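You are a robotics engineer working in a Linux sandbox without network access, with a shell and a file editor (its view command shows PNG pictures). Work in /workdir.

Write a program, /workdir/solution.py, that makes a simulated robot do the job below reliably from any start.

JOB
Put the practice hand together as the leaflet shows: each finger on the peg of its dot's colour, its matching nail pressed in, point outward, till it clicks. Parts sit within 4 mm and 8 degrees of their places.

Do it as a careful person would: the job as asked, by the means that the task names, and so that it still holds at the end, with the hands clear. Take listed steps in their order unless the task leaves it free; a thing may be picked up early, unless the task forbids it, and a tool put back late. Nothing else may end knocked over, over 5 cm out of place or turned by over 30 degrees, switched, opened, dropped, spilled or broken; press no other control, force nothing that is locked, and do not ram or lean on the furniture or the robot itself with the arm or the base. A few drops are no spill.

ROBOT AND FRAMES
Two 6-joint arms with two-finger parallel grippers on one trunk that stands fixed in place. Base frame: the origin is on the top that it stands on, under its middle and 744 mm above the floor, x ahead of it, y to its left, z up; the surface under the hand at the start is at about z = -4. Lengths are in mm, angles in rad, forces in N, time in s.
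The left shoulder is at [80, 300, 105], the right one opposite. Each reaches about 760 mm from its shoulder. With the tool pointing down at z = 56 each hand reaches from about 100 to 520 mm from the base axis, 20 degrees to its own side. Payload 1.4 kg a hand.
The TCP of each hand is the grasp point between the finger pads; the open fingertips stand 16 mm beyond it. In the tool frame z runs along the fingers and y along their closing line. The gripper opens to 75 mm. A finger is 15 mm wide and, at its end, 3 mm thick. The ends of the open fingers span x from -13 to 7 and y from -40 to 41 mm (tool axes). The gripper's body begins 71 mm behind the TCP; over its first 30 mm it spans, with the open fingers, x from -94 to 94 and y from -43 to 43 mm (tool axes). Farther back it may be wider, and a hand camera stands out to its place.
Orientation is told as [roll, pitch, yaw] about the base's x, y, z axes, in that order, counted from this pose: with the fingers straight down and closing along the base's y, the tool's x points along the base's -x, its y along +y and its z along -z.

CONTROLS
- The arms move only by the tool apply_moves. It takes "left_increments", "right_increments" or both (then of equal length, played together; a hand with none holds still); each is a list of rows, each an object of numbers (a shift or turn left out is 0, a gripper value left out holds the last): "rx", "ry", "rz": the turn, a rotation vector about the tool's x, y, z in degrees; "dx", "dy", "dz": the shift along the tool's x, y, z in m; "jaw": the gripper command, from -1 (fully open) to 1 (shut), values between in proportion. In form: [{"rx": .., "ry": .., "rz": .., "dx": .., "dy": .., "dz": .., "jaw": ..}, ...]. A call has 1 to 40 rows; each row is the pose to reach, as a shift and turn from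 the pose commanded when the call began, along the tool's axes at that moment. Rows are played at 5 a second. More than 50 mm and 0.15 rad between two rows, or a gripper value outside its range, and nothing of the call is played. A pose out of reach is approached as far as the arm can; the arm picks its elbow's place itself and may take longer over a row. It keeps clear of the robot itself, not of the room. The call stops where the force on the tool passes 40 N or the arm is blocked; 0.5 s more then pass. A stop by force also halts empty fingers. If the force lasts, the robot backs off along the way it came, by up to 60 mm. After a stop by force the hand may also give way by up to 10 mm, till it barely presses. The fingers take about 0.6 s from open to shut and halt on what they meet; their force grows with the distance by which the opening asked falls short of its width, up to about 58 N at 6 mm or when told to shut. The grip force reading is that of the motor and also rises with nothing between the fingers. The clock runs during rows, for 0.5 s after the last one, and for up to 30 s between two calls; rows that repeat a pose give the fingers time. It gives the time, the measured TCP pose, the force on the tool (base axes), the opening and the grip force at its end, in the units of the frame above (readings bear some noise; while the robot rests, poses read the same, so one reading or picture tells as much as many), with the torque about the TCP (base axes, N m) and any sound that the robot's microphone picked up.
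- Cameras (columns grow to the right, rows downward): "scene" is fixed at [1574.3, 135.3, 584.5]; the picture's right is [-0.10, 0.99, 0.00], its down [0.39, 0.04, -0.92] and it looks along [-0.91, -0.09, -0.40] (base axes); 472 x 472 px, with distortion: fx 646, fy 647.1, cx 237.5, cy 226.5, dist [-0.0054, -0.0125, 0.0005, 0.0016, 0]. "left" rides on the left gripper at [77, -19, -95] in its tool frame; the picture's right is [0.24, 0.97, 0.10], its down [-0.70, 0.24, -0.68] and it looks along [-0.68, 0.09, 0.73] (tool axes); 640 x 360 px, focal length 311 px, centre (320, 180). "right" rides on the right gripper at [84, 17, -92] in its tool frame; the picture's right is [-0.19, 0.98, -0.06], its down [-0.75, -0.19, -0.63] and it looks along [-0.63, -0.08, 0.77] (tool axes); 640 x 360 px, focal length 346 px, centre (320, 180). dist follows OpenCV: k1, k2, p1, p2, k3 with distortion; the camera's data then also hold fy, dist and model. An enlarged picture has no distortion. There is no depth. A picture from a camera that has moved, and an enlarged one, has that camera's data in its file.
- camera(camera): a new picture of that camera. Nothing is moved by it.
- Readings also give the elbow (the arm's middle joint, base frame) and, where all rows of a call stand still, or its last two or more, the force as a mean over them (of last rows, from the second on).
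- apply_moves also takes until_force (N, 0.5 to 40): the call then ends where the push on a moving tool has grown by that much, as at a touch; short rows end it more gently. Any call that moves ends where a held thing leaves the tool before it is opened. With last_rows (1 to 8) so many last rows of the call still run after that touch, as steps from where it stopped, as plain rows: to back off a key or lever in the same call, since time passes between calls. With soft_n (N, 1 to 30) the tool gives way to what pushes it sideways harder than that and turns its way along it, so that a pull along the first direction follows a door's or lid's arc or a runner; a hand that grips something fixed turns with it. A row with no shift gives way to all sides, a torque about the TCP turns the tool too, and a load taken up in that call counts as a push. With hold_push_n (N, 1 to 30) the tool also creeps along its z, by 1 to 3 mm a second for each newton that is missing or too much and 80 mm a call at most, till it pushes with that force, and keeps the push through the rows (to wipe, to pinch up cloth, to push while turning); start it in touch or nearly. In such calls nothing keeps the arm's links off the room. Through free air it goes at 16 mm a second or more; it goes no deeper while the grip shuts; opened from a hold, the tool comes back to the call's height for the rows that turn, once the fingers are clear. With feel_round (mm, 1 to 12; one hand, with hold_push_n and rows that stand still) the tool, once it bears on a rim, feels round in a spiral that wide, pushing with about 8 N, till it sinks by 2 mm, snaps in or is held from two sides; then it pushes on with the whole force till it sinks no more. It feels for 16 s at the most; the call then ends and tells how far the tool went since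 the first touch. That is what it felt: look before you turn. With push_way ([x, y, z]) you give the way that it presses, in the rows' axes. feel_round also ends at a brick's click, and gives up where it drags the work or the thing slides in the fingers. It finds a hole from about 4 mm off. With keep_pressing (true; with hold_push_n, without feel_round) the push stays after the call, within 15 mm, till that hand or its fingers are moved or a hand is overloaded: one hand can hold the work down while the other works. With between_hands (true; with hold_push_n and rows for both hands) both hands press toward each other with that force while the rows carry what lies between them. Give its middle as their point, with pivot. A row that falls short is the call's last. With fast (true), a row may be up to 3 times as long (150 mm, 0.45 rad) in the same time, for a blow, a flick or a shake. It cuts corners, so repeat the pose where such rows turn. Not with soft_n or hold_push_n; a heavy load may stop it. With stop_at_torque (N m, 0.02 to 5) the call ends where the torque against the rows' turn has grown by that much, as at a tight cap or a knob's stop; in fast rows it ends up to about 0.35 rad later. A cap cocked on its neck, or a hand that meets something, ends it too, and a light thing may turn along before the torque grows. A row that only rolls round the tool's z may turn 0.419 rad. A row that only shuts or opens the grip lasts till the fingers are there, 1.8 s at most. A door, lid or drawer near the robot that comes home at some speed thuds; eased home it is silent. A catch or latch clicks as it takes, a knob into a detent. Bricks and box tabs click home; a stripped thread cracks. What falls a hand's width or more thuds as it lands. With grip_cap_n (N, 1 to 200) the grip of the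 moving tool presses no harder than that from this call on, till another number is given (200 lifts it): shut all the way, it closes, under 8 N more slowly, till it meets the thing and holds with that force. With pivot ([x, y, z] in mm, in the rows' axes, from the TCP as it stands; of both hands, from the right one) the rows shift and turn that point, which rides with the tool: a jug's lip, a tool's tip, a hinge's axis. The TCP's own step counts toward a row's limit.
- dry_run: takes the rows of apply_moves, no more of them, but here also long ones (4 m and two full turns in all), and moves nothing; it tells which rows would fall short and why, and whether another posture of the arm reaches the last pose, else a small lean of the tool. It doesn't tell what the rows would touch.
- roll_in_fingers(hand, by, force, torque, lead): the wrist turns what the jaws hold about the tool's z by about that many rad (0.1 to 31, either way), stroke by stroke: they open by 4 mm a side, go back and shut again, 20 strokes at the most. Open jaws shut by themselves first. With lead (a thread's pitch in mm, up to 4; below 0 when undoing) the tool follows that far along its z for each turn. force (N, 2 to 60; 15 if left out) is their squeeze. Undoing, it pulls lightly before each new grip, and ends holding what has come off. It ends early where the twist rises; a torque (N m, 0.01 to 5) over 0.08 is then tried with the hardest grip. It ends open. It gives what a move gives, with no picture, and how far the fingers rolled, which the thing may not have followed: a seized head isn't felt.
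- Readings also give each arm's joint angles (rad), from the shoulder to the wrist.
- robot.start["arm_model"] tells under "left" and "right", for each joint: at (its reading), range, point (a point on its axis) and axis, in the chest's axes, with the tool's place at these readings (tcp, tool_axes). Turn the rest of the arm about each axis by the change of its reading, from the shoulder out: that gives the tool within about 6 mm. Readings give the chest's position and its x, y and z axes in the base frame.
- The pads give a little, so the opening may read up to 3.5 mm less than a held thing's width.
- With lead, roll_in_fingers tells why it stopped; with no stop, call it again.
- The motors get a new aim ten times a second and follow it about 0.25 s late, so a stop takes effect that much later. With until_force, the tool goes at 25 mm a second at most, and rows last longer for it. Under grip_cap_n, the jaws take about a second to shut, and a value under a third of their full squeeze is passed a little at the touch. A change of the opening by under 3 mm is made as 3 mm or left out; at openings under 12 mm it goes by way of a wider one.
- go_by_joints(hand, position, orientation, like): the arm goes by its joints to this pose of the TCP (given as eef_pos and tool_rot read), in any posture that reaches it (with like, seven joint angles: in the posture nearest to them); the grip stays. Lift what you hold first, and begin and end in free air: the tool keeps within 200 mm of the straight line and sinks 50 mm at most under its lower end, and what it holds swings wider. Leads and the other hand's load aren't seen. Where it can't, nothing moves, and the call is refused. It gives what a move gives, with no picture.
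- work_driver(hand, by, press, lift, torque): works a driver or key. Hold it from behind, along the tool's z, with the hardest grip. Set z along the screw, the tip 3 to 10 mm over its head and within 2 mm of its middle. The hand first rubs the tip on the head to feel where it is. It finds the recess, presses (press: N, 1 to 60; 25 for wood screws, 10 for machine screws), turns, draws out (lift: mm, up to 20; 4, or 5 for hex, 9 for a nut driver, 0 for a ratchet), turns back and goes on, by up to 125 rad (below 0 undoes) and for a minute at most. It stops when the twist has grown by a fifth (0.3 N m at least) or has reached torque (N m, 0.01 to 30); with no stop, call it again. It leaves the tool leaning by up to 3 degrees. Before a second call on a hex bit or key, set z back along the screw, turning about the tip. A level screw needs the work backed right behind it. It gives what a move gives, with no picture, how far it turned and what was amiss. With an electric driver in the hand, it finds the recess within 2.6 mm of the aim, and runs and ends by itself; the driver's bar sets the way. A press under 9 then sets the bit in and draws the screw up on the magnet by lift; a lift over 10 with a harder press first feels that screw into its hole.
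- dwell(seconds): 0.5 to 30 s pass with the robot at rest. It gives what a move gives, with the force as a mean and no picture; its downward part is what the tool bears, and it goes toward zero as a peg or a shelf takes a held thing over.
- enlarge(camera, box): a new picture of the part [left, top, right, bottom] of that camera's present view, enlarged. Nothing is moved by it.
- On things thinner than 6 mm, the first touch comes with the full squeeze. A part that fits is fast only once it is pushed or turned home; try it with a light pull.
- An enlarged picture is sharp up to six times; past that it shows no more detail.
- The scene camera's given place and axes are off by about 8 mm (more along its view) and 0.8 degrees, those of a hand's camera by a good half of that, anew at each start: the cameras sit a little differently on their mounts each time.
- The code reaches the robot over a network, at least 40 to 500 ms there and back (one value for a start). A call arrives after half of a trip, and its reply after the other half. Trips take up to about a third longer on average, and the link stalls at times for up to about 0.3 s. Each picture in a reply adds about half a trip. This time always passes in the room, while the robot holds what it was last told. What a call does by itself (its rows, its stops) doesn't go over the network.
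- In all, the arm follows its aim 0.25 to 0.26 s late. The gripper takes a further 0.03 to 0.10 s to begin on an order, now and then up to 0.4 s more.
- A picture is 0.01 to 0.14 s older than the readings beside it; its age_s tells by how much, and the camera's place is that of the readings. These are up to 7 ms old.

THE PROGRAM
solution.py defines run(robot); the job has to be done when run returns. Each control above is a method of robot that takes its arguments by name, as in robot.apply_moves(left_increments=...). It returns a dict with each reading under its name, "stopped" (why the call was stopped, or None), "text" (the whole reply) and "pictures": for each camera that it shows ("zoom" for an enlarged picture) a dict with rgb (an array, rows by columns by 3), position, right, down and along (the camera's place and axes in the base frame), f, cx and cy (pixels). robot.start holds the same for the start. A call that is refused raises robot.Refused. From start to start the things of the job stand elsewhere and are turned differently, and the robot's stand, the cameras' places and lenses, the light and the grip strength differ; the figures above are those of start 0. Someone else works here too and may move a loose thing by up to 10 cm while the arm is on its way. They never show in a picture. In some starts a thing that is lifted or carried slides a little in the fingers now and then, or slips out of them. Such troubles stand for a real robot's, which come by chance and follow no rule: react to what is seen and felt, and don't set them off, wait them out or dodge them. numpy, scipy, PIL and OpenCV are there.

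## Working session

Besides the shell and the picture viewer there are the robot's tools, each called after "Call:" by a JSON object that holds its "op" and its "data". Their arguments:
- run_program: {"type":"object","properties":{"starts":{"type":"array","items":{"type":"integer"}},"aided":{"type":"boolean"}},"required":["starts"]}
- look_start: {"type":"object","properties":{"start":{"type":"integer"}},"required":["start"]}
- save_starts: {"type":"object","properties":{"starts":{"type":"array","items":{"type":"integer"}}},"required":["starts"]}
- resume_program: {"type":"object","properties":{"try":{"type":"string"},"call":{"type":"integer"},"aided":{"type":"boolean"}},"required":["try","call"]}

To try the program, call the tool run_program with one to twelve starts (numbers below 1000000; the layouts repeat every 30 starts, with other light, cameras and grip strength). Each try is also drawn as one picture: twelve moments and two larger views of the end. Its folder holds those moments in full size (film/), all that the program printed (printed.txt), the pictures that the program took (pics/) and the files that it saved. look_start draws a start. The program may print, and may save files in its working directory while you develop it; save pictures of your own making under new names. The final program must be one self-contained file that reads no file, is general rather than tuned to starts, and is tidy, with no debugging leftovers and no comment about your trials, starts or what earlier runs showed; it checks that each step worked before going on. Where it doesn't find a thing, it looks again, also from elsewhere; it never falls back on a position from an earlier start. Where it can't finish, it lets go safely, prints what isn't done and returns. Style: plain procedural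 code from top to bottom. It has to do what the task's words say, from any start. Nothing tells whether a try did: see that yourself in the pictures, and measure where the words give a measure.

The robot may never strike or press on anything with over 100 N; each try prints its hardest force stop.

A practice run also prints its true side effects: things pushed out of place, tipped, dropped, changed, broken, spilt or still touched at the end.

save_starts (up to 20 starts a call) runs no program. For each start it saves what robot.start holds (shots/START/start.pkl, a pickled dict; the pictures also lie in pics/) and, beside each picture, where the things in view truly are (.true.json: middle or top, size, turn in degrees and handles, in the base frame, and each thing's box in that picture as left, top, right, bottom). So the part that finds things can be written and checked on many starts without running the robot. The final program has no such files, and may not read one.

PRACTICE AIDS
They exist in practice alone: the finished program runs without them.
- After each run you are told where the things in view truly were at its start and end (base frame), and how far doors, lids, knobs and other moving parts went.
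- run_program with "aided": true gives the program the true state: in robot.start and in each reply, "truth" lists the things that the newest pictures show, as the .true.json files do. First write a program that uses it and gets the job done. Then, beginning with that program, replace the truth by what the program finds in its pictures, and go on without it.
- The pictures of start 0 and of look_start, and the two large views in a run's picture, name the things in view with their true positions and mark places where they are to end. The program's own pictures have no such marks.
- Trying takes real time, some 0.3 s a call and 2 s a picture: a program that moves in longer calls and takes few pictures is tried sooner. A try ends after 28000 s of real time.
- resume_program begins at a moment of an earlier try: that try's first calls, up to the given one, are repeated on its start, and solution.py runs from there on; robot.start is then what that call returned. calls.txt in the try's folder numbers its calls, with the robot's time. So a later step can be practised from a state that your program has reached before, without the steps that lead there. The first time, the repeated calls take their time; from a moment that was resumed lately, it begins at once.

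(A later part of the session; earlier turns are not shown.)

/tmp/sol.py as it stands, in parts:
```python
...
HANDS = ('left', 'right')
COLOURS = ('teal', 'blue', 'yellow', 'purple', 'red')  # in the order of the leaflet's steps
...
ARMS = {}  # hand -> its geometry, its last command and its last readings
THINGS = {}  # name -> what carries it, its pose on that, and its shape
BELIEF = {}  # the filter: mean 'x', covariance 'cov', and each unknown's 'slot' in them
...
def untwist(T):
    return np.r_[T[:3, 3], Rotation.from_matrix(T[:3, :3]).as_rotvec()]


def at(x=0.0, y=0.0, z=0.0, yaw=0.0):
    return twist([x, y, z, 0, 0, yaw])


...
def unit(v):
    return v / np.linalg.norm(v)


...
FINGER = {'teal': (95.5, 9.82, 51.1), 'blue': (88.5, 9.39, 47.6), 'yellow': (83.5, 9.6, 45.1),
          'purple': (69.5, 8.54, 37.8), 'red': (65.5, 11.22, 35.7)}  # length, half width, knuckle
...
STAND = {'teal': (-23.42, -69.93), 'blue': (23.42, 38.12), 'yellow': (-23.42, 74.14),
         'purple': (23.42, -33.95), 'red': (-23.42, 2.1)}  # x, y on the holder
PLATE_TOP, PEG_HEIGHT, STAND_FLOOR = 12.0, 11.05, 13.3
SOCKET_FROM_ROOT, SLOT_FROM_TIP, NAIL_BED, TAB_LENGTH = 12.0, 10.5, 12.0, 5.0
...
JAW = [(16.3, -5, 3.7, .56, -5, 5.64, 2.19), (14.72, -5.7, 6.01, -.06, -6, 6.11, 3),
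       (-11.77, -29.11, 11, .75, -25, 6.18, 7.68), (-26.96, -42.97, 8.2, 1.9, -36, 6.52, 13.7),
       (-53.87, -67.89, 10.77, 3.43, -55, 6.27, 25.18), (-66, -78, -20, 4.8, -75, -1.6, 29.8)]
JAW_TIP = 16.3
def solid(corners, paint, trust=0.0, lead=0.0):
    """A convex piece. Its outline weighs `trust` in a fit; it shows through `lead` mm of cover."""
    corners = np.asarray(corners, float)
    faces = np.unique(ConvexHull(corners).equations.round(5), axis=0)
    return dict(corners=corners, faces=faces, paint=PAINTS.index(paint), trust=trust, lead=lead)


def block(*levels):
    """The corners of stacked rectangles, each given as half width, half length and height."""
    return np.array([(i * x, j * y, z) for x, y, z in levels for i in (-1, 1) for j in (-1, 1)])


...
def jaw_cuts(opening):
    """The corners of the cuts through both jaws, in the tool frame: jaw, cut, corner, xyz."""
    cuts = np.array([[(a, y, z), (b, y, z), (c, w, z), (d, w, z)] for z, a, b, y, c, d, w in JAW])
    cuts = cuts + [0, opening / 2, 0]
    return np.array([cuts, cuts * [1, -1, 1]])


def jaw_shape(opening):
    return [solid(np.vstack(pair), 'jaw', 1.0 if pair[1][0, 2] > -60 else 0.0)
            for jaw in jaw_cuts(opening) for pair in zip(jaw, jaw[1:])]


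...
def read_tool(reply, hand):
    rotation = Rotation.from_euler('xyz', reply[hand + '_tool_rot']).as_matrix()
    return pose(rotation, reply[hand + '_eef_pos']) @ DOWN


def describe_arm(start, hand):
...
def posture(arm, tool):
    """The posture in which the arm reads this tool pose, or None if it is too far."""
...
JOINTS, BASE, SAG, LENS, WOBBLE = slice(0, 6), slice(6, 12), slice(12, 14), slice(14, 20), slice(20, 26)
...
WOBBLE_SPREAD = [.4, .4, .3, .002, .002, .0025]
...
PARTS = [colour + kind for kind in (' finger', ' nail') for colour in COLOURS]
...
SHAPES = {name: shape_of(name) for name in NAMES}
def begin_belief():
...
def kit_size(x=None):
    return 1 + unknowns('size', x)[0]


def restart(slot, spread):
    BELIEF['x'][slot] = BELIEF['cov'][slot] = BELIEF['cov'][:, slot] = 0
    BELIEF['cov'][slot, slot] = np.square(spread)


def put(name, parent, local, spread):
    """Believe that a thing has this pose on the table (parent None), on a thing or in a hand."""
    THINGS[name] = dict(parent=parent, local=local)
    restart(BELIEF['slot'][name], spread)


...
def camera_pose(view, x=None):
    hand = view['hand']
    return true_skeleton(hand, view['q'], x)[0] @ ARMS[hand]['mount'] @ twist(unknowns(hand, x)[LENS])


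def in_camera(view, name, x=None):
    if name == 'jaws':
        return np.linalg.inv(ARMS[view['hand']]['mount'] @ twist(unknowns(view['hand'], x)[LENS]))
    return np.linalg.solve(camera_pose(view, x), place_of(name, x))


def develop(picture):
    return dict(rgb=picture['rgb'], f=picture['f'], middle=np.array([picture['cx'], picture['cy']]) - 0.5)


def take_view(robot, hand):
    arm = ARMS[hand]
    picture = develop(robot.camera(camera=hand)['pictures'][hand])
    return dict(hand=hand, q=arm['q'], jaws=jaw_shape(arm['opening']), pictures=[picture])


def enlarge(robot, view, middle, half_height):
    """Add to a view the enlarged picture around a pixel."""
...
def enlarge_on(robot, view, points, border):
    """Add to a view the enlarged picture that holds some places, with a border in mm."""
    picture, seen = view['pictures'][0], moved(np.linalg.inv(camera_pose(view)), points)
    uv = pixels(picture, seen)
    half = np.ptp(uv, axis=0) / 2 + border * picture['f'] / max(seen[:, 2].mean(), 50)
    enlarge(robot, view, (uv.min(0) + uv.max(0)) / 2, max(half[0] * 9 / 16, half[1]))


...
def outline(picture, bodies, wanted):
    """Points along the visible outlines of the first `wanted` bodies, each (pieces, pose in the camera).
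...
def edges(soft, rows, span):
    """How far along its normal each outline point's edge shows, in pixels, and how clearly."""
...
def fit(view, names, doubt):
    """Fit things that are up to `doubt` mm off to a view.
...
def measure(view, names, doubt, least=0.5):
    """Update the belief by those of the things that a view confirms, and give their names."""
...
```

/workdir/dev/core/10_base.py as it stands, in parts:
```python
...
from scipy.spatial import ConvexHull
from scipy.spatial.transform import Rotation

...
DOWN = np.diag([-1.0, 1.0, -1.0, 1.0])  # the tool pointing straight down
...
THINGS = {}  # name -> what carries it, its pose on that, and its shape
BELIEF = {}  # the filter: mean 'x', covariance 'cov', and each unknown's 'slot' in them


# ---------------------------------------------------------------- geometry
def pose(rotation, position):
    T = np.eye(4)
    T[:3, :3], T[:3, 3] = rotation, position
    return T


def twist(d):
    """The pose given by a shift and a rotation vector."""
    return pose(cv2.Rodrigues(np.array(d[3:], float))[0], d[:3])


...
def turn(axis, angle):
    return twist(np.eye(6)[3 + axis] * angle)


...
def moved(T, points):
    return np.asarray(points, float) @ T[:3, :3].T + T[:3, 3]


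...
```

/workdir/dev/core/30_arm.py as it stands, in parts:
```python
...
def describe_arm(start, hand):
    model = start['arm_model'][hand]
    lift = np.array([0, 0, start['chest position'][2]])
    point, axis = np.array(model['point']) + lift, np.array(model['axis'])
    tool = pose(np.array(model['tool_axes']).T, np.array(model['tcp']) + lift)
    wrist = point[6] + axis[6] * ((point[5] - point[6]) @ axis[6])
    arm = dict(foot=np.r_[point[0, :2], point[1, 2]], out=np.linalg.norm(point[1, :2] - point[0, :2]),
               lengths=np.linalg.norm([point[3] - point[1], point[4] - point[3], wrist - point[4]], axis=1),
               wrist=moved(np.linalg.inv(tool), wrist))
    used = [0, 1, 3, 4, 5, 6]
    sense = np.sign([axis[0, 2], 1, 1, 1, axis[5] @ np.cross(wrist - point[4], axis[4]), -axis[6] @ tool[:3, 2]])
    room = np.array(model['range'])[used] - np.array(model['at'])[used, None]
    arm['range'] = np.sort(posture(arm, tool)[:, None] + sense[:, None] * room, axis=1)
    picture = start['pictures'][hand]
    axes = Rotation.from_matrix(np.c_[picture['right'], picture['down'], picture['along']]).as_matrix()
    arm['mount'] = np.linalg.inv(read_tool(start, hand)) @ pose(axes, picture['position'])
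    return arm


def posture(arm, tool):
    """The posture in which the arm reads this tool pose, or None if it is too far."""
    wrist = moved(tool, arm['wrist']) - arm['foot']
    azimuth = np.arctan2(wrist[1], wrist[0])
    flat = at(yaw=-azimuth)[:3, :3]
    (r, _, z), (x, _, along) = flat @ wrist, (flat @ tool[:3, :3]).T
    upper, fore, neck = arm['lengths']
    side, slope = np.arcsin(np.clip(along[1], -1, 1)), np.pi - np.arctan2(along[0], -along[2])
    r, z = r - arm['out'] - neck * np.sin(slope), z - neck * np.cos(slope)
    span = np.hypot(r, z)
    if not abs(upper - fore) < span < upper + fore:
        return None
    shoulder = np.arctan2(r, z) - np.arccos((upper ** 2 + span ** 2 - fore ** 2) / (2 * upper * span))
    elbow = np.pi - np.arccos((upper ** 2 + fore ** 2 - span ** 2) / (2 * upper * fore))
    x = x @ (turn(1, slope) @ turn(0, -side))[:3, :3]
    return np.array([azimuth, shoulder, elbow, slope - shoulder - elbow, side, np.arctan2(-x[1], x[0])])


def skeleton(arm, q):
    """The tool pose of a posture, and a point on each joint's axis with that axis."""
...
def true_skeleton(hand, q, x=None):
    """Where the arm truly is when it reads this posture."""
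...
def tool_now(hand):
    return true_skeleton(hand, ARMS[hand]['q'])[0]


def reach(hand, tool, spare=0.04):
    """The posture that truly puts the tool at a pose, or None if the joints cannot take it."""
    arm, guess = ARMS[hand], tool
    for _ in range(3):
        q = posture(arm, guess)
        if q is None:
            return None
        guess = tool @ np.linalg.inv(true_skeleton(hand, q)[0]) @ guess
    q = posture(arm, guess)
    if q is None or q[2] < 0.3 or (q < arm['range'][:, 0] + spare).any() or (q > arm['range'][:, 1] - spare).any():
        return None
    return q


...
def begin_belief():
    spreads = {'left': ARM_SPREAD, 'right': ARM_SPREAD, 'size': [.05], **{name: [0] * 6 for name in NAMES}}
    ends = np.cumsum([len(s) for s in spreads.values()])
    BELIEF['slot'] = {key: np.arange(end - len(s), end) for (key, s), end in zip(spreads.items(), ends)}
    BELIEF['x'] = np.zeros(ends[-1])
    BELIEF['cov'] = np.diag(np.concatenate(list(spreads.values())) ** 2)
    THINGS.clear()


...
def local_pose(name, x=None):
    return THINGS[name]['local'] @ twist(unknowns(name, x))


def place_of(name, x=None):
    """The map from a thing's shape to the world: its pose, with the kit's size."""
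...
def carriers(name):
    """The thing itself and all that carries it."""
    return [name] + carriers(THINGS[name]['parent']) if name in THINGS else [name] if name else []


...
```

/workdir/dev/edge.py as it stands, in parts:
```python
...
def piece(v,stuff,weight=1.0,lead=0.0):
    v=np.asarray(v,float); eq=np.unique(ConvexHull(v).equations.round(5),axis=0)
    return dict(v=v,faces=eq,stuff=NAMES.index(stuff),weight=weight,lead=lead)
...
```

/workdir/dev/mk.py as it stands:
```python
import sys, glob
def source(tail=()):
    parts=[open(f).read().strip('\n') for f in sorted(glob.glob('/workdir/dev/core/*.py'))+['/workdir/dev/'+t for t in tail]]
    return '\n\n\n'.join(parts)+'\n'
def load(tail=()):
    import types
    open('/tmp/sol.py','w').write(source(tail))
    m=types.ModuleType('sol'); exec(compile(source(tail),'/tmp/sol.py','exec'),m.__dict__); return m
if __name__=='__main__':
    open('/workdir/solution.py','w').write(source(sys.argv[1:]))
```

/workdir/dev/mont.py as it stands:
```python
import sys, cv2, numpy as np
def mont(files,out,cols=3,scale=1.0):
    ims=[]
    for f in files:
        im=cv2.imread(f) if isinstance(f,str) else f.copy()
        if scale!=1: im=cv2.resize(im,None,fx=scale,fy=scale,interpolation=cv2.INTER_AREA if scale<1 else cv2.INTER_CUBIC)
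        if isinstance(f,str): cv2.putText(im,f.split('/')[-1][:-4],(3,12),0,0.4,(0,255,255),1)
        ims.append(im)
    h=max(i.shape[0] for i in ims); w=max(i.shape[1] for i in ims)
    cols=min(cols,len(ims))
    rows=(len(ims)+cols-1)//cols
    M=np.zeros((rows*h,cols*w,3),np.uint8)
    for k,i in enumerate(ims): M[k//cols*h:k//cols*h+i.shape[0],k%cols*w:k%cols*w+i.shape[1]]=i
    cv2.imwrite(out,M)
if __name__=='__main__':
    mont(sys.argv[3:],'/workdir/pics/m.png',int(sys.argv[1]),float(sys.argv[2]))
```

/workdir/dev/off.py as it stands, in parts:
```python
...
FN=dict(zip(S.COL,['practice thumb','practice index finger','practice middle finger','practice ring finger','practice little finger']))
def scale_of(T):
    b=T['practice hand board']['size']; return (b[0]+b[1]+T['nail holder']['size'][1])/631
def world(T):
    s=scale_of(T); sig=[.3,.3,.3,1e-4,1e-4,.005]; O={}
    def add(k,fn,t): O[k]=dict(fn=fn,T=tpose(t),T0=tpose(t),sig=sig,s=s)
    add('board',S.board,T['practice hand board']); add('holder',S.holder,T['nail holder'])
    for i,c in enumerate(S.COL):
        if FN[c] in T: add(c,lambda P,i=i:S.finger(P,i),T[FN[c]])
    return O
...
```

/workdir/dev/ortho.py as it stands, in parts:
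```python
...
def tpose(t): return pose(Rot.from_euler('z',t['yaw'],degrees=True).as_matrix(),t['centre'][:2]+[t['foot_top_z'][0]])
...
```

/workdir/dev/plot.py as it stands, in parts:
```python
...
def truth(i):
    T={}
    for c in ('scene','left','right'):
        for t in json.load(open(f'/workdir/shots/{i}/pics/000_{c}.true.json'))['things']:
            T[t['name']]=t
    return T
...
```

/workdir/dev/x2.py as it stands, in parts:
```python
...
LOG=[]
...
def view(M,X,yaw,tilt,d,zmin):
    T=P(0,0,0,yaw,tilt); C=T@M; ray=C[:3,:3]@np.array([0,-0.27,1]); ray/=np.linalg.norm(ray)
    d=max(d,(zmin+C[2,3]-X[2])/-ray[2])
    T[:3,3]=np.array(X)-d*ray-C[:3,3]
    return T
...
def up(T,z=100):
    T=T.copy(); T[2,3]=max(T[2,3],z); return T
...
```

```bash
cd /workdir && cat > dev/viz.py <<'EOF'
import cv2,numpy as np
def overlay(S,view,names,k=0,x=None,span=4):
    p=view['pictures'][k]; im=p['rgb'][...,::-1].copy()
    bodies=list(names)+[o for o in ['jaws',*S.THINGS] if o not in names]
    scene=[(view['jaws'] if n=='jaws' else S.SHAPES[n][0],S.in_camera(view,n,x)) for n in bodies]
    rows=S.outline(p,scene,len(names))
    if len(rows):
        o,c=S.edges(cv2.GaussianBlur(p['rgb'].astype('f4'),(0,0),.8),rows,span)
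        for r,a,b in zip(rows,o,c):
            col=(0,0,255) if b==0 else (0,255,0) if abs(a)<1.5 else (255,255,0)
            u=r[3:5]; v=u+a*r[5:7]*(b>0)
            cv2.line(im,tuple(int(round(t)) for t in u),tuple(int(round(t)) for t in v),col,1)
    return im
EOF
cat > dev/t.py <<'EOF'
import mk,pickle,time,numpy as np,sys
S=mk.load(); globals().update({k:v for k,v in S.__dict__.items() if k[0]!='_'})
from plot import truth
import off,viz
from mont import mont
np.set_printoptions(precision=2,suppress=True,linewidth=200)
st=int(sys.argv[1])
s=pickle.load(open(f'shots/{st}/start.pkl','rb'))
for h in HANDS:
    ARMS[h]=describe_arm(s,h); ARMS[h]['q']=posture(ARMS[h],read_tool(s,h))
begin_belief()
T=truth(st); sc=off.scale_of(T); z0=T['practice hand board']['foot_top_z'][0]
TR={'board':off.tpose(T['practice hand board']),'holder':off.tpose(T['nail holder'])}
for c in COLOURS:
    if off.FN[c] in T: TR[c+' finger']=off.tpose(T[off.FN[c]])@at(0,(FINGER[c][0]/2-SOCKET_FROM_ROOT)*sc)
for n,P in TR.items():
    P[2,3]=0; put(n,None,P,[3,3,.1,.001,.001,.03])
for c in COLOURS: put(c+' nail','holder',at(*STAND[c],STAND_FLOOR),[.5,.5,.2,.02,.02,.03])
L=pickle.load(open(f'runs/010_start{st}/log.pkl','rb'))
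ims=[];seen={}
for k,e in enumerate(L):
    h=e['h']; w=e['r'][h+'_grip_width']
    if w<10 or (k>34 and k%3): continue
    q=posture(ARMS[h],read_tool(e['r'],h)); ARMS[h]['q']=q
    v=dict(hand=h,q=q,jaws=jaw_shape(w),pictures=[develop(p) for p in e['pics']])
    t=time.time(); first=(h,e['tag']) not in seen; seen[h,e['tag']]=1
    names=['jaws'] if e['tag']=='jaw' else ['board'] if e['tag']=='board' else ['holder']+PARTS[5:] if 'nail' in e['tag'] else [n for n in PARTS[:5] if n in THINGS]
    d=8 if k in(0,4) else 25 if first and e['tag']=='board' else 5
    restart(BELIEF['slot'][h][WOBBLE],WOBBLE_SPREAD)
    C0=camera_pose(v)
    x,cov,sh=fit(v,names,d)
    if sh and min(sh.values())>.4: BELIEF.update(x=x,cov=cov)
    print(k,h[0],e['tag'][-12:],'%.2fs'%(time.time()-t),' '.join('%.2f'%a for a in sh.values()),'size %.3f'%(kit_size()/sc),untwist(np.linalg.inv(C0)@camera_pose(v,x))*[1,1,1,57,57,57])
    if k in (0,8,21,23,36,69): ims+= [viz.overlay(S,v,names,j,x) for j in (0,1)]
mont(ims,'pics/m.png',4,0.75)
EOF
python3 dev/t.py 7
```

```text
0 l jaw 0.16s 0.95 size 0.950 [ 1.31  0.71 -6.49 -0.14 -0.06 -0.09]
1 l jaw 0.13s 0.97 size 0.950 [ 0.35 -0.08 -0.06 -0.04 -0.13  0.02]
2 l jaw 0.13s 0.96 size 0.950 [ 0.23 -0.1  -0.02 -0.06 -0.09  0.02]
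4 r jaw 0.13s 0.93 size 0.950 [-0.34 -1.2  -0.38 -0.1   0.08  0.  ]
5 r jaw 0.12s 0.95 size 0.950 [-0.44 -0.06 -0.07 -0.03  0.16 -0.02]
6 r jaw 0.12s 0.96 size 0.950 [-0.12 -0.05 -0.   -0.03  0.05 -0.01]
8 l board 0.28s 0.93 size 0.966 [ 0.4  10.01  0.69  1.63  1.03  0.78]
9 l board 0.17s 0.92 size 0.996 [ 1.23  6.41 -3.37 -0.25  0.17  0.35]
10 l board 0.17s 0.94 size 1.000 [ 0.58  0.63 -0.54  0.   -0.02  0.05]
11 l board 0.20s 0.93 size 1.003 [ 0.63  2.13  0.14 -0.23 -0.16  0.23]
12 l board 0.18s 0.95 size 1.003 [ 0.09 -0.12 -0.01 -0.02  0.03 -0.04]
13 l board 0.20s 0.93 size 1.002 [-0.02 -0.24 -0.04  0.01 -0.06  0.12]
14 l board 0.18s 0.92 size 1.000 [-0.51 -0.5  -0.53  0.11 -0.04  0.15]
15 l board 0.20s 0.88 size 1.000 [ 0.13 -0.15 -0.03  0.04  0.07  0.02]
16 l board 0.19s 0.87 size 0.999 [ 0.54 -0.21 -0.12 -0.02 -0.05  0.12]
17 l board 0.14s 0.89 size 1.000 [-0.1   0.17  0.05 -0.05  0.07 -0.08]
18 l board 0.14s 0.93 size 1.000 [-0.24  0.31  0.21  0.04 -0.01  0.05]
19 l board 0.13s 0.94 size 1.000 [ 0.21 -0.02  0.07 -0.03 -0.   -0.02]
20 l board 0.13s 0.92 size 1.000 [ 0.16 -0.08 -0.1   0.02  0.02  0.07]
21 r board 0.24s 0.94 size 1.000 [ 2.22 10.4   1.7  -1.14 -1.36 -1.94]
22 r board 0.18s 0.89 size 1.000 [-0.15 -2.15  0.82 -0.05 -0.19 -0.38]
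23 r board 0.17s 0.92 size 1.000 [ 1.1  -0.92 -1.26  0.09 -0.11 -0.04]
24 r board 0.18s 0.86 size 1.000 [ 0.97  0.27  0.6  -0.12  0.04  0.11]
25 r board 0.18s 0.94 size 1.001 [ 0.89  0.11 -0.13  0.06  0.01 -0.02]
26 r board 0.18s 0.92 size 1.001 [-0.04  0.12  0.11  0.03  0.01 -0.09]
27 r board 0.18s 0.91 size 1.000 [-0.55 -0.3  -0.35  0.09 -0.13  0.02]
28 r board 0.19s 0.94 size 1.000 [ 0.05  0.29  0.42  0.12  0.08 -0.06]
29 r board 0.18s 0.95 size 1.000 [ 0.42 -0.5  -0.15  0.02 -0.09  0.13]
30 r board 0.13s 0.89 size 1.000 [-0.52 -0.33 -0.1   0.08 -0.01 -0.11]
31 r board 0.12s 0.95 size 1.000 [-0.17  0.43  0.44  0.    0.01  0.03]
32 r board 0.14s 0.95 size 1.000 [ 0.03  0.11  0.12  0.03  0.03 -0.05]
33 r board 0.14s 0.95 size 1.000 [ 0.02 -0.49  0.02  0.07 -0.03  0.01]
34 r nail red 0.19s 0.80 0.95 1.00 1.00 1.00 1.00 size 1.000 [ 0.76  0.08  0.16  0.01  0.02 -0.04]
36 r nail red 0.18s 1.00 0.95 1.00 1.00 0.98 size 1.000 [ 0.52 -0.31 -0.23 -0.03  0.01 -0.02]
39 r nail red 0.19s 1.00 1.00 1.00 0.94 1.00 size 1.000 [ 0.73 -0.48 -0.02  0.01  0.01  0.05]
42 r nail yellow 0.19s 1.00 1.00 0.98 size 1.000 [ 0.34  0.12  0.06 -0.02 -0.    0.02]
45 r nail teal 0.20s 0.72 0.96 1.00 1.00 1.00 size 1.000 [ 0.12  0.07  0.08 -0.02 -0.02  0.  ]
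48 r nail teal 0.21s 0.84 0.95 0.90 0.74 1.00 size 1.000 [-0.28  0.12  0.07 -0.   -0.04  0.02]
51 r nail teal 0.18s 0.99 1.00 1.00 size 1.000 [-0.26  0.49  0.47 -0.06  0.01 -0.01]
54 r nail blue 0.18s 1.00 0.99 1.00 1.00 size 1.000 [ 0.07  0.13  0.35 -0.02  0.02  0.  ]
57 r nail blue 0.22s 0.69 0.69 0.99 1.00 0.85 1.00 size 1.001 [ 0.37  0.    0.06  0.04  0.02 -0.01]
60 r nail purple 0.20s 1.00 0.97 0.81 0.67 0.93 size 1.000 [ 0.05 -0.33 -0.22  0.04  0.02 -0.01]
63 r nail purple 0.20s 0.87 0.80 1.00 0.94 0.98 1.00 size 1.001 [ 0.   -0.05  0.09 -0.02  0.02 -0.03]
66 l actice thumb 0.24s 1.00 0.97 size 1.000 [-0.83 -0.13  0.26 -0.04  0.04 -0.06]
69 l actice thumb 0.35s 0.73 0.90 0.83 0.93 size 1.000 [-0.07 -0.77 -0.5   0.1   0.03  0.04]
72 l index finger 0.30s 0.90 0.99 0.93 size 1.000 [ 1.19 -0.57 -0.09 -0.1  -0.02  0.06]
75 l index finger 0.25s 0.97 0.98 size 1.000 [ 0.39 -0.24  0.03  0.   -0.03  0.15]
78 l iddle finger 0.30s 1.00 0.92 0.87 size 1.000 [ 0.27  0.16  0.6  -0.09 -0.02 -0.13]
81 l iddle finger 0.20s 0.86 size 1.000 [ 0.55  0.01 -0.07  0.03  0.    0.1 ]
84 l  ring finger 0.33s 0.98 0.87 0.90 0.90 size 1.000 [-0.33  0.18  0.36 -0.04 -0.08  0.01]
87 l  ring finger 0.31s 0.90 0.99 0.82 0.98 size 1.000 [-0.09 -0.1   0.    0.02 -0.06  0.  ]
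90 l ittle finger 0.25s 0.96 size 1.000 [ 0.18 -0.06 -0.3  -0.02  0.02  0.08]
93 l ittle finger 0.34s 0.77 0.99 0.90 size 1.000 [ 0.44 -0.12  0.05  0.    0.01  0.09]
```

```bash
cd /workdir && cat > dev/core/50_room.py <<'EOF'
# ---------------------------------------------------------------- keeping clear

TALLEST = 300  # till the leaflet is found, the hands stay above this height
GRIPPER = np.array([(x, y, -85, 16) for x in (-80, -55, -30, -5) for y in (-30, 0, 30)]
                   + [(-44, 0, -120, 38), (-44, 0, -165, 42)])  # balls: x, y, z, radius


def jaw_points(opening):
    """Points on both faces of both jaws, closest together at the tips."""
    cuts = jaw_cuts(opening)
    share = np.interp(np.linspace(0, 1, 15) ** 1.7 * 82, JAW_TIP - cuts[0, :, 0, 2], range(len(JAW)))
    low, part = share.astype(int), (share % 1)[:, None, None]
    cuts = cuts[:, low] * (1 - part) + cuts[:, low + 1] * part
    return np.linspace(cuts[:, :, ::2], cuts[:, :, 1::2], 7).reshape(-1, 3)


def corners_of(name):
    return np.vstack([piece['corners'] for piece in SHAPES[name][1]])


def held_by(hand):
    return next((name for name in THINGS if THINGS[name]['parent'] == hand), None)


def hand_balls(hand, opening, name=None, local=None):
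    """Balls that fill a hand, and a part that has this pose in it, in the tool frame."""
    points = jaw_points(opening)
    if name:
        skin = np.vstack([piece['corners'] for piece in SHAPES[name][0]])
        points = np.vstack([points, moved(local, np.unique(skin, axis=0) * kit_size())])
    stalk = np.linspace(ARMS[hand]['mount'][:3, 3], (-10, 0, -135), 5)
    return np.vstack([np.c_[points, np.zeros(len(points))], np.c_[stalk, [19] * 5], GRIPPER])


def present_balls(hand):
    name = held_by(hand)
    return hand_balls(hand, ARMS[hand]['opening'], name, local_pose(name) if name else None)


def arm_balls(hand, q, balls, first=2):
    """The balls of a hand and of its arm from a joint outward, in the world."""
    tool, points, _ = true_skeleton(hand, q)
    links = np.linspace(points[first:4], points[first + 1:5], 6).reshape(-1, 3)
    return np.vstack([np.c_[moved(tool, balls[:, :3]), balls[:, 3]], np.c_[links, [45] * len(links)]])


def surroundings(hand, without=()):
    """What a hand has to keep clear of: the faces of convex pieces, and the other arm's balls."""
    fixed = [block((42, 42, 0), (42, 42, 75)), block((22, 22, 0), (22, 22, 1000))]
    for arm in ARMS.values():
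        foot = arm['foot'] * [1, 1, 0]
        fixed += [block((42, 105, 0), (42, 105, 30)) + foot, block((50, 50, 0), (50, 50, 150)) + foot]
    faces = [solid(corners, 'black')['faces'] for corners in fixed]
    faces.append(np.array([[0, 0, 1, -BELIEF['floor']]]))
    for name in THINGS:
        if name not in without and carriers(name)[-1] not in HANDS:
            T = place_of(name)
            faces += [piece['faces'] @ np.linalg.inv(T) * np.linalg.norm(T[:3, 0]) for piece in SHAPES[name][1]]
    other = other_hand(hand)
    balls = arm_balls(other, ARMS[other]['rest'], np.vstack([GRIPPER, (0, 0, -25, 50), (70, 0, -100, 45)]), 1)
    return dict(faces=np.vstack(faces), starts=np.cumsum([0] + [len(f) for f in faces[:-1]]), balls=balls)


def gap(room, balls):
    """The least distance from some balls to the surroundings."""
    heights = room['faces'][:, :3] @ balls[:, :3].T + room['faces'][:, 3:]
    apart = cdist(room['balls'][:, :3], balls[:, :3]) - room['balls'][:, 3:] - 25
    return (np.minimum(np.maximum.reduceat(heights, room['starts']).min(0), apart.min(0)) - balls[:, 3]).min()


def clearance(hand, q, room, balls):
    return gap(room, arm_balls(hand, q, balls))


def between(hand, a, b, length=34.0, angle=0.125):
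    """Postures from a to b, so close that the tool goes no more than a length and an angle."""
    tools = [skeleton(ARMS[hand], q)[0] for q in np.linspace(a, b, 9)]
    steps = np.array([untwist(np.linalg.solve(A, B)) for A, B in zip(tools, tools[1:])])
    count = 8 * (np.linalg.norm(steps.reshape(-1, 2, 3), axis=2) / [length, angle]).max()
    return list(np.linspace(a, b, int(count) + 2)[1:])


def route(hand, goal):
    """The corners of a free way through the joints to a posture."""
    arm, room, balls = ARMS[hand], surroundings(hand), present_balls(hand)
    ends = [arm['q'], goal]
    tools = [true_skeleton(hand, q)[0] for q in ends]
    gaps = [clearance(hand, q, room, balls) for q in ends]
    ways = [[]]
    for lift in (25, 60, 110):
        over = [reach(hand, at(z=lift) @ tool) for tool in tools]
        ways += [way for way in (over[:1], over[1:], over) if all(q is not None for q in way)]
    for lift in (0.2, 0.45, 0.8):
        over = [np.maximum(q - [0, lift, 0, 0, 0, 0], arm['range'][:, 0] + 0.05) for q in ends]
        ways += [over[:1], over[1:], over]
    ways += [[np.r_[q[0], arm['rest'][1:4], q[4:]] for q in ends], [arm['rest']]]
    for spread in np.linspace(0.15, 0.7, 150):
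        near = np.linspace(*ends, 5)[[1, 3]] + CHANCE.normal(0, spread, (2, 6))
        ways.append(list(np.clip(near, arm['range'][:, 0] + 0.05, arm['range'][:, 1] - 0.05)))
    for wanted in (20, 8):
        for way in ways:
            corners = [ends[0]] + way + [goal]
            steps = (q for a, b in zip(corners, corners[1:]) for q in between(hand, a, b, 14, 0.1))
            if all(clearance(hand, q, room, balls) >= min(wanted, *(
                    g - 1 + 1.5 * wanted * abs(q - end).max() for g, end in zip(gaps, ends))) for q in steps):
                return corners[1:]
    raise RuntimeError('no free way for the %s hand' % hand)


def vantage(hand, target, distance):
    """A new posture from which the hand's camera looks down at a place, or None."""
    arm, room, balls = ARMS[hand], surroundings(hand), present_balls(hand)
    here, unmount, options = (tool_now(hand) @ arm['mount'])[:3, 3], np.linalg.inv(arm['mount']), []
    for slant, bearing, spin, far in CHANCE.uniform([0, -np.pi, -np.pi, 0.9], [1, np.pi, np.pi, 1.15], (2500, 4)):
        camera = at(*target, bearing) @ turn(1, slant) @ at(0, 0, distance * far, spin) @ DOWN @ turn(0, -0.14)
        q = posture(arm, camera @ unmount)
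        if within_range(arm, q, 0.1):
            cost = slant + 0.12 * abs(q - arm['q']).max() + 0.25 * q[4] ** 2
            options.append((cost + (np.linalg.norm(camera[:3, 3] - here) < 0.25 * distance), camera))
    for _, camera in sorted(options, key=lambda option: option[0]):
        q = reach(hand, camera @ unmount)
        sight = np.c_[np.linspace(camera[:3, 3], target, 20)[:14], np.zeros(14)]
        if q is not None and clearance(hand, q, room, balls) > 25 and (BELIEF['floor'] or gap(room, sight) > 5):
            return q
    return None
EOF
cat > dev/core/55_move.py <<'EOF'
# ---------------------------------------------------------------- moving

STIFFNESS = np.array([80.0, 80, 80, 10, 10, 10])  # N m per rad of each joint
DRAG = np.array([0.002, 0.004, 0.005, 0.005, 0.003, 0.003])  # rad by which a joint stops short


def note(reply):
    for hand, arm in ARMS.items():
        arm.update(q=posture(arm, read_tool(reply, hand), stretch=True), opening=reply[hand + '_grip_width'])
    return reply


def take_command(robot, hand):
    """Make the arm's present pose its command, from which the next rows count."""
    arm = ARMS[hand]
    arm['command'], tool = arm['q'], skeleton(arm, arm['q'])[0] @ DOWN
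    note(robot.go_by_joints(hand=hand, position=tool[:3, 3].tolist(),
                            orientation=Rotation.from_matrix(tool[:3, :3]).as_euler('xyz').tolist()))


def play(robot, hand, postures, opening=None, **options):
    """Command one posture after the other, and the jaws' opening. Gives the last reply."""
    arm = ARMS[hand]
    for first in range(0, len(postures), 24):
        back, rows = np.linalg.inv(skeleton(arm, arm['command'])[0]), []
        for q in postures[first:first + 24]:
            d = untwist(back @ skeleton(arm, q)[0])
            rows.append(dict(zip(('dx', 'dy', 'dz', 'rx', 'ry', 'rz'), np.r_[d[:3] / 1000, np.degrees(d[3:])].tolist())))
            if opening is not None:
                rows[-1]['jaw'] = float(1 - 2 * opening / 75)
        reply = note(robot.apply_moves(**{hand + '_increments': rows}, **options))
        arm['command'] = q
        if reply['stopped'] or 'out of reach' in reply['text']:
            arm['command'] = arm['q']
            raise RuntimeError('the %s arm stopped: %s' % (hand, reply['stopped'] or 'out of reach'))
    return reply


def travel(robot, hand, goal):
    """Go to a posture by a free way, with the other arm at rest."""
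    other = other_hand(hand)
    if goal is not ARMS[hand]['rest'] and abs(ARMS[other]['q'] - ARMS[other]['rest']).max() > 0.1:
        travel(robot, other, ARMS[other]['rest'])
    postures = [ARMS[hand]['command']]
    for corner in route(hand, goal):
        postures += between(hand, postures[-1], corner) + [corner]
    play(robot, hand, postures[1:])


def set_jaws(robot, hand, opening, **options):
    return play(robot, hand, [ARMS[hand]['command']] * 2, opening, **options)


def wake(robot):
    """Read the arms' geometry and raise them, each in its own upright plane."""
    begin_belief()
    for hand, outward in zip(HANDS, (0.45, -0.45)):
        ARMS[hand] = dict(describe_arm(robot.start, hand), rest=np.array([outward, -0.25, 0.95, 1.55, 0, 0]))
    note(robot.start)
    for hand, arm in ARMS.items():
        take_command(robot, hand)
        for opening in (45, 18):
            measure(take_view(robot, hand), ['jaws'], 8)
            set_jaws(robot, hand, opening)
        view = take_view(robot, hand)
        enlarge_on(robot, view, [tool_now(hand)[:3, 3]], 30)
        measure(view, ['jaws'], 4)
        high = np.r_[arm['q'][0], arm['rest'][1:]]
        play(robot, hand, between(hand, arm['command'], high) + between(hand, high, arm['rest']))
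EOF
python3 - <<'EOF'
import re
def sub(f,a,b):
    s=open(f).read(); assert a in s,(f,a); open(f,'w').write(s.replace(a,b))
f='/workdir/dev/core/10_base.py'
sub(f,"from scipy.spatial.transform","from scipy.spatial.distance import cdist\nfrom scipy.spatial.transform")
sub(f,"each unknown's 'slot' in them\n","each unknown's 'slot' in them\nCHANCE = np.random.default_rng(0)\n")
open(f,'a').write('''def other_hand(hand):
    return HANDS[hand == HANDS[0]]
''')
f='/workdir/dev/core/30_arm.py'
sub(f,'''def posture(arm, tool):
    """The posture in which the arm reads this tool pose, or None if it is too far."""''','''def posture(arm, tool, stretch=False):
    """The posture in which the arm reads this tool pose. If it is too far: None, or the arm stretched."""''')
sub(f,'''    if not abs(upper - fore) < span < upper + fore:''','''    if stretch:
        span = min(span, upper + fore - 0.01)
    if not abs(upper - fore) < span < upper + fore:''')
sub(f,'''    picture = start['pictures'][hand]
''','''    arm['range'][:3] = np.clip(arm['range'][:3], [[-2], [-0.4], [0.2]], 2.6)  # elbow bent, and over the table
    picture = start['pictures'][hand]
''')
sub(f,'''    if q is None or q[2] < 0.3 or (q < arm['range'][:, 0] + spare).any() or (q > arm['range'][:, 1] - spare).any():
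        return None
    return q
''','''    return q if within_range(arm, q, spare) else None
''')
sub(f,'''def reach(hand''','''def within_range(arm, q, spare):
    return q is not None and (q > arm['range'][:, 0] + spare).all() and (q < arm['range'][:, 1] - spare).all()


def reach(hand''')
sub(f,'''        q = posture(arm, guess)
        if q is None:
            return None
''','''        q = posture(arm, guess, stretch=True)
        if not within_range(arm, q, -0.25):
            return None
''')
sub(f,"    THINGS.clear()\n","    BELIEF['floor'] = TALLEST\n    THINGS.clear()\n")
EOF
cat > dev/sub.py <<'EOF'
def sub(f,a,b):
    import glob
    f=glob.glob('/workdir/dev/core/%s*'%f)[0] if f[0].isdigit() else f
    s=open(f).read(); assert s.count(a)==1,(f,a,s.count(a)); open(f,'w').write(s.replace(a,b))
EOF
cat > dev/t_survey.py <<'EOF'
import pickle, time
def run(robot):
    t0=time.time(); wake(robot); LOG=[]; TR={}
    for t in robot.start.get('truth',[]): TR[t['name']]=t
    B=pickle.dumps((ARMS,BELIEF))
    for hand,s in (('left',1),('right',-1)):
        for x,y,d in ((340,20,470),(300,300,470),(600,100,560),(110,90,450)):
            q=vantage(hand,(x,y*s,0),d)
            if q is None: print('none',hand,x,y); continue
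            try: travel(robot,hand,q)
            except RuntimeError as e: print(e,q); take_command(robot,hand); continue
            r=robot.camera(camera=hand)
            for t in r.get('truth',[]): TR[t['name']]=t
            v=dict(hand=hand,q=ARMS[hand]['q'],jaws=jaw_shape(ARMS[hand]['opening']),pictures=[develop(r['pictures'][hand])],truth=dict(TR))
            for i in range(3):
                for j in range(2):
                    v['pictures'].append(develop(robot.enlarge(camera=hand,box=[213*i,180*j,213*i+214,180*j+180])['pictures']['zoom']))
            LOG.append(v); print(hand,x,y,q.round(2),(ARMS[hand]['q']-q).round(3),camera_pose(v)[:3,3].round(),v['pictures'][1]['rgb'].shape,v['pictures'][1]['f'],round(time.time()-t0))
    travel(robot,hand,ARMS[hand]['rest'])
    pickle.dump((B,LOG),open('log.pkl','wb'))
EOF
cat > dev/fake.py <<'EOF'
import pickle,numpy as np
class Fake:
    class Refused(Exception): pass
    def __init__(s,S,st):
        s.S=S; s.start=pickle.load(open(f'/workdir/shots/{st}/start.pkl','rb')); s.T={h:S.read_tool(s.start,h) for h in S.HANDS}; s.w={h:75 for h in S.HANDS}; s.rows=0; s.calls=0
    def reply(s):
        r=dict(stopped=None,text='',pictures=dict(s.start['pictures'],zoom=s.start['pictures']['left'])); s.calls+=1
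        for h,T in s.T.items():
            r[h+'_eef_pos']=T[:3,3]; r[h+'_tool_rot']=s.S.Rotation.from_matrix((T@s.S.DOWN)[:3,:3]).as_euler('xyz'); r[h+'_grip_width']=s.w[h]
        return r
    def go_by_joints(s,**k): return s.reply()
    camera=enlarge=dwell=go_by_joints
    def apply_moves(s,**k):
        for h in s.T:
            T0=s.T[h]
            for r in k.get(h+'_increments',[]):
                T=T0@s.S.twist([r['dx']*1e3,r['dy']*1e3,r['dz']*1e3,*np.radians([r['rx'],r['ry'],r['rz']])]); d=s.S.untwist(np.linalg.inv(s.T[h])@T)
                assert np.linalg.norm(d[:3])<50 and np.linalg.norm(d[3:])<.15,d
                s.T[h]=T; s.rows+=1
                if 'jaw' in r: s.w[h]=(1-r['jaw'])*37.5
        return s.reply()
EOF
cat > dev/t.py <<'EOF'
import mk,fake,os
S=mk.load(['t_survey.py']); os.chdir('/tmp'); R=fake.Fake(S,0); S.run(R); print(R.rows,R.calls)
a=S.ARMS['right']; q0=S.posture(a,S.read_tool(R.start,'right'))
import numpy as np
for q in S.between('right',q0,np.r_[0,a['rest'][1:]]): print(S.skeleton(a,q)[0][:3,3].round())
for i in range(40):
    print(np.round(fake.Fake(S,i).start['pictures']['scene']['position']).astype(int),end=' ')
EOF
python3 dev/t.py && python3 dev/mk.py t_survey.py && python3 dev/mont.py 8 0.42 $(for i in 0 1 3 5 10 12 16 23 27 28 30 31 33 35 37 39; do echo shots/$i/pics/000_scene.png; done)
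```

```text
none left 340 20
none left 300 300
none left 600 100
none left 110 90
none right 340 20
none right 300 300
none right 600 100
none right 110 90
36 17
[ 401. -297.  152.]
[ 401. -297.  179.]
[ 399. -298.  206.]
[ 395. -298.  234.]
[ 388. -299.  262.]
[ 379. -299.  289.]
[ 367. -299.  316.]
[ 353. -300.  343.]
[ 336. -300.  369.]
[1574  135  584] [-90   6 618] [-86  16 623] [1303  174  960] [-79   6 630] [-89 -15 620] [-81  20 630] [-89  16 620] [-82   1 626] [-90   4 618] [-613  321  676] [-85  11 624] [-105  -29  611] [-93  -4 616] [-90   7 618] [-85  16 624] [-1372  2058  1229] [-177  991  505] [-93  13 616] [-86   5 622] [-1448  2016  1327] [-77  11 633] [-89  -2 619] [-93  34 623] [-331 1215 1579] [-91   9 617] [-89  12 620] [1424  371 1223] [1076 2252  634] [-72   6 640] [1403  246  809] [-86   9 622] [-84  14 625] [1234  194 1028] [-96   6 613] [ 68 905 481] [-80   7 629] [-93  16 617] [-91   1 616] [-272 1263 1443] 
```

View /workdir/pics/m.png

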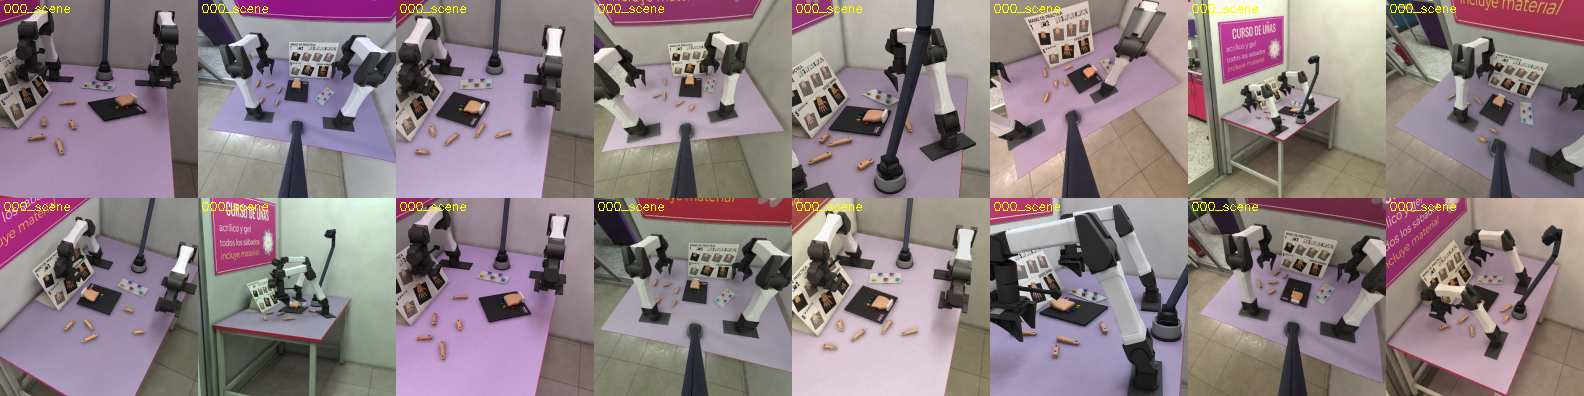

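```bash
cd /workdir && cat > /tmp/e.py <<'EOF'
import sys; sys.path.insert(0,'/workdir/dev')
from sub import sub
sub('50',"points[first + 1:5], 6).reshape(-1, 3)","points[first + 1:5], 6)[2:].reshape(-1, 3)")
sub('55',"(0.45, -0.45)","(0.2, -0.2)")
sub('50','''        q = reach(hand, camera @ unmount)
        sight = np.c_[np.linspace(camera[:3, 3], target, 20)[:14], np.zeros(14)]
        if q is not None and clearance(hand, q, room, balls) > 25 and (BELIEF['floor'] or gap(room, sight) > 5):
            return q
''','''        q = reach(hand, camera @ unmount)
        if q is None:
            continue
        body = arm_balls(hand, q, balls)
        sight = np.c_[np.linspace(camera[:3, 3], target, 20)[:14], np.zeros(14)]
        if gap(room, body) > 25 and beyond_work(body) < 100 and (BELIEF['floor'] or gap(room, sight) > 5):
            return q
''')
sub('50','''def between(''','''def beyond_work(balls):
    """How far some balls stand out of the part of the table that the robot and the things take up."""
    taken = [arm['foot'][:2] + (x, y) for arm in ARMS.values() for x in (-40, 400) for y in (-40, 40)]
    taken += [moved(place_of(name), corners_of(name))[:, :2] for name in THINGS]
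    sides = ConvexHull(np.vstack(taken)).equations
    return (balls[:, :2] @ sides[:, :2].T + sides[:, 2] + balls[:, 3:]).max()


def between(''')
EOF
python3 /tmp/e.py; sed -i '3,$d' dev/t.py; python3 dev/t.py && python3 dev/mk.py t_survey.py
```

```text
none left 340 20
none left 300 300
left 600 100 [-0.61 -0.23  1.03  1.59 -0.15  1.73] [-0.  0. -0.  0.  0.  0.] [196.  43. 474.] (360, 640, 3) 310.6 1
none left 110 90
none right 340 20
none right 300 300
right 600 100 [ 0.05  0.11  0.78  1.64  0.59 -1.76] [ 0.  0. -0. -0. -0. -0.] [ 366. -140.  495.] (360, 640, 3) 310.6 2
none right 110 90
90 34
```

```bash
cd /workdir && python3 - <<'EOF'
f='/workdir/dev/core/50_room.py'
s=open(f).read(); s=s[:s.index('def vantage')]
s+='''def vantage(hand, target, distance):
    """A new posture from which the hand's camera looks down at a place as well as it can."""
    arm, room, balls = ARMS[hand], surroundings(hand), present_balls(hand)
    here, (low, high) = (tool_now(hand) @ arm['mount'])[:3, 3], (arm['range'] + [0.08, -0.08]).T
    best, least = arm['q'], np.inf
    for spread in np.r_[np.zeros(800), np.geomspace(0.5, 0.02, 1500)]:
        q = np.clip(CHANCE.normal(best, spread), low, high) if spread else CHANCE.uniform(low, high)
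        camera = skeleton(arm, q)[0] @ arm['mount']
        sight = target - camera[:3, 3]
        cost = (8 * (1 - unit(sight) @ camera[:3, :3] @ [0, -0.14, 0.99]) + 2 * unit(sight)[2]
                + 5 * np.log(np.linalg.norm(sight) / distance) ** 2 + 0.05 * abs(q - arm['q']).max()
                + 0.1 * q[4] ** 2 + (np.linalg.norm(camera[:3, 3] - here) < 0.25 * distance))
        if cost < least:
            body, line = arm_balls(hand, q, balls), np.c_[np.linspace(camera[:3, 3], target, 20), np.zeros(20)]
            cost += not BELIEF['floor'] and gap(room, line[:14]) < 5
            if cost < least and gap(room, body) > 25 and beyond_work(body) < 100:
                best, least = q, cost
    return best
'''
s=s.replace("TALLEST = 300","TALLEST = 285")
open(f,'w').write(s)
EOF
sed -i 's/((340,20,470),(300,300,470),(600,100,560),(110,90,450))/((340,20,520),(300,300,520),(600,100,600),(110,90,520))/' dev/t_survey.py; python3 dev/t.py && python3 dev/mk.py t_survey.py
```

```text
left 340 20 [-0.46 -0.12  1.05  1.7  -0.57  1.98] [-0.  0. -0.  0.  0.  0.] [265.  54. 487.] (360, 640, 3) 310.6 1
left 300 300 [-0.43 -0.32  1.32  1.7   0.6  -1.98] [-0.  0. -0.  0.  0.  0.] [304. 349. 451.] (360, 640, 3) 310.6 1
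left 600 100 [-0.63  0.19  0.61  1.69  0.62 -1.98] [ 0.  0. -0.  0. -0.  0.] [396. 235. 511.] (360, 640, 3) 310.6 1
left 110 90 [-0.85 -0.32  1.33  1.7  -0.63  1.98] [ 0.  0. -0.  0. -0.  0.] [125.  29. 460.] (360, 640, 3) 310.6 2
right 340 20 [ 0.42 -0.19  1.12  1.7   0.51 -1.98] [ 0.  0. -0.  0. -0. -0.] [252. -70. 477.] (360, 640, 3) 310.6 2
right 300 300 [ 1.39 -0.32  1.8  -0.79 -1.46 -1.85] [ 0. -0. -0.  0. -0. -0.] [164. -32. 563.] (360, 640, 3) 310.6 3
right 600 100 [ 0.07  0.19  0.58  1.7   0.55 -1.98] [ 0.  0. -0.  0.  0.  0.] [ 394. -145.  526.] (360, 640, 3) 310.6 3
right 110 90 [ 2.52 -0.32  1.11 -1.22 -1.46 -1.07] [-0.    -0.     0.     6.283 -0.    -0.   ] [  28. -210.  738.] (360, 640, 3) 310.6 4
305 86
```

```bash
cd /workdir && cat > /tmp/e.py <<'EOF'
import sys; sys.path.insert(0,'/workdir/dev')
from sub import sub
sub('30','''    arm['range'] = np.sort(posture(arm, tool)[:, None] + sense[:, None] * room, axis=1)
    arm['range'][:3] = np.clip(arm['range'][:3], [[-2], [-0.4], [0.2]], 2.6)  # elbow bent, and over the table
''','''    arm['range'] = np.clip(np.sort(posture(arm, tool)[:, None] + sense[:, None] * room).T, *USEFUL_RANGE).T
''')
sub('30','''wrist side, roll.
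''','''wrist side, roll.

USEFUL_RANGE = [-2, -0.4, 0.2, -0.5, -1.1, -3], [2, 2, 3, 2, 1.1, 3]  # elbow bent, hand over the table

''')
EOF
python3 /tmp/e.py; python3 dev/t.py && python3 dev/mk.py t_survey.py
```

```text
left 340 20 [-1.23 -0.12  1.11  1.7   0.67 -1.98] [ 0.  0. -0.  0. -0. -0.] [280. 116. 474.] (360, 640, 3) 310.6 1
left 300 300 [ 0.32 -0.32  1.28  1.7  -0.51  1.98] [-0. -0. -0.  0.  0.  0.] [337. 254. 460.] (360, 640, 3) 310.6 1
left 600 100 [-0.87  0.32  0.58  1.7   0.88 -1.98] [ 0.  0. -0.  0. -0.  0.] [381. 130. 510.] (360, 640, 3) 310.6 1
left 110 90 [-0.81 -0.32  1.34  1.7  -0.66  1.98] [ 0.  0. -0. -0. -0.  0.] [135.  32. 459.] (360, 640, 3) 310.6 2
right 340 20 [ 0.43 -0.19  1.11  1.7   0.51 -1.98] [ 0.  0. -0.  0.  0. -0.] [247. -68. 480.] (360, 640, 3) 310.6 2
right 300 300 [ 0.65 -0.32  1.36  1.7  -0.7   1.98] [ 0.  0. -0.  0. -0. -0.] [ 311. -285.  455.] (360, 640, 3) 310.6 3
right 600 100 [ 0.12  0.18  0.58  1.7   0.49 -1.98] [ 0.  0. -0.  0.  0. -0.] [ 387. -126.  523.] (360, 640, 3) 310.6 3
right 110 90 [ 1.7  -0.32  1.29  1.7  -0.52  1.98] [-0.  0. -0. -0.  0.  0.] [175. -71. 452.] (360, 640, 3) 310.6 4
425 94
```

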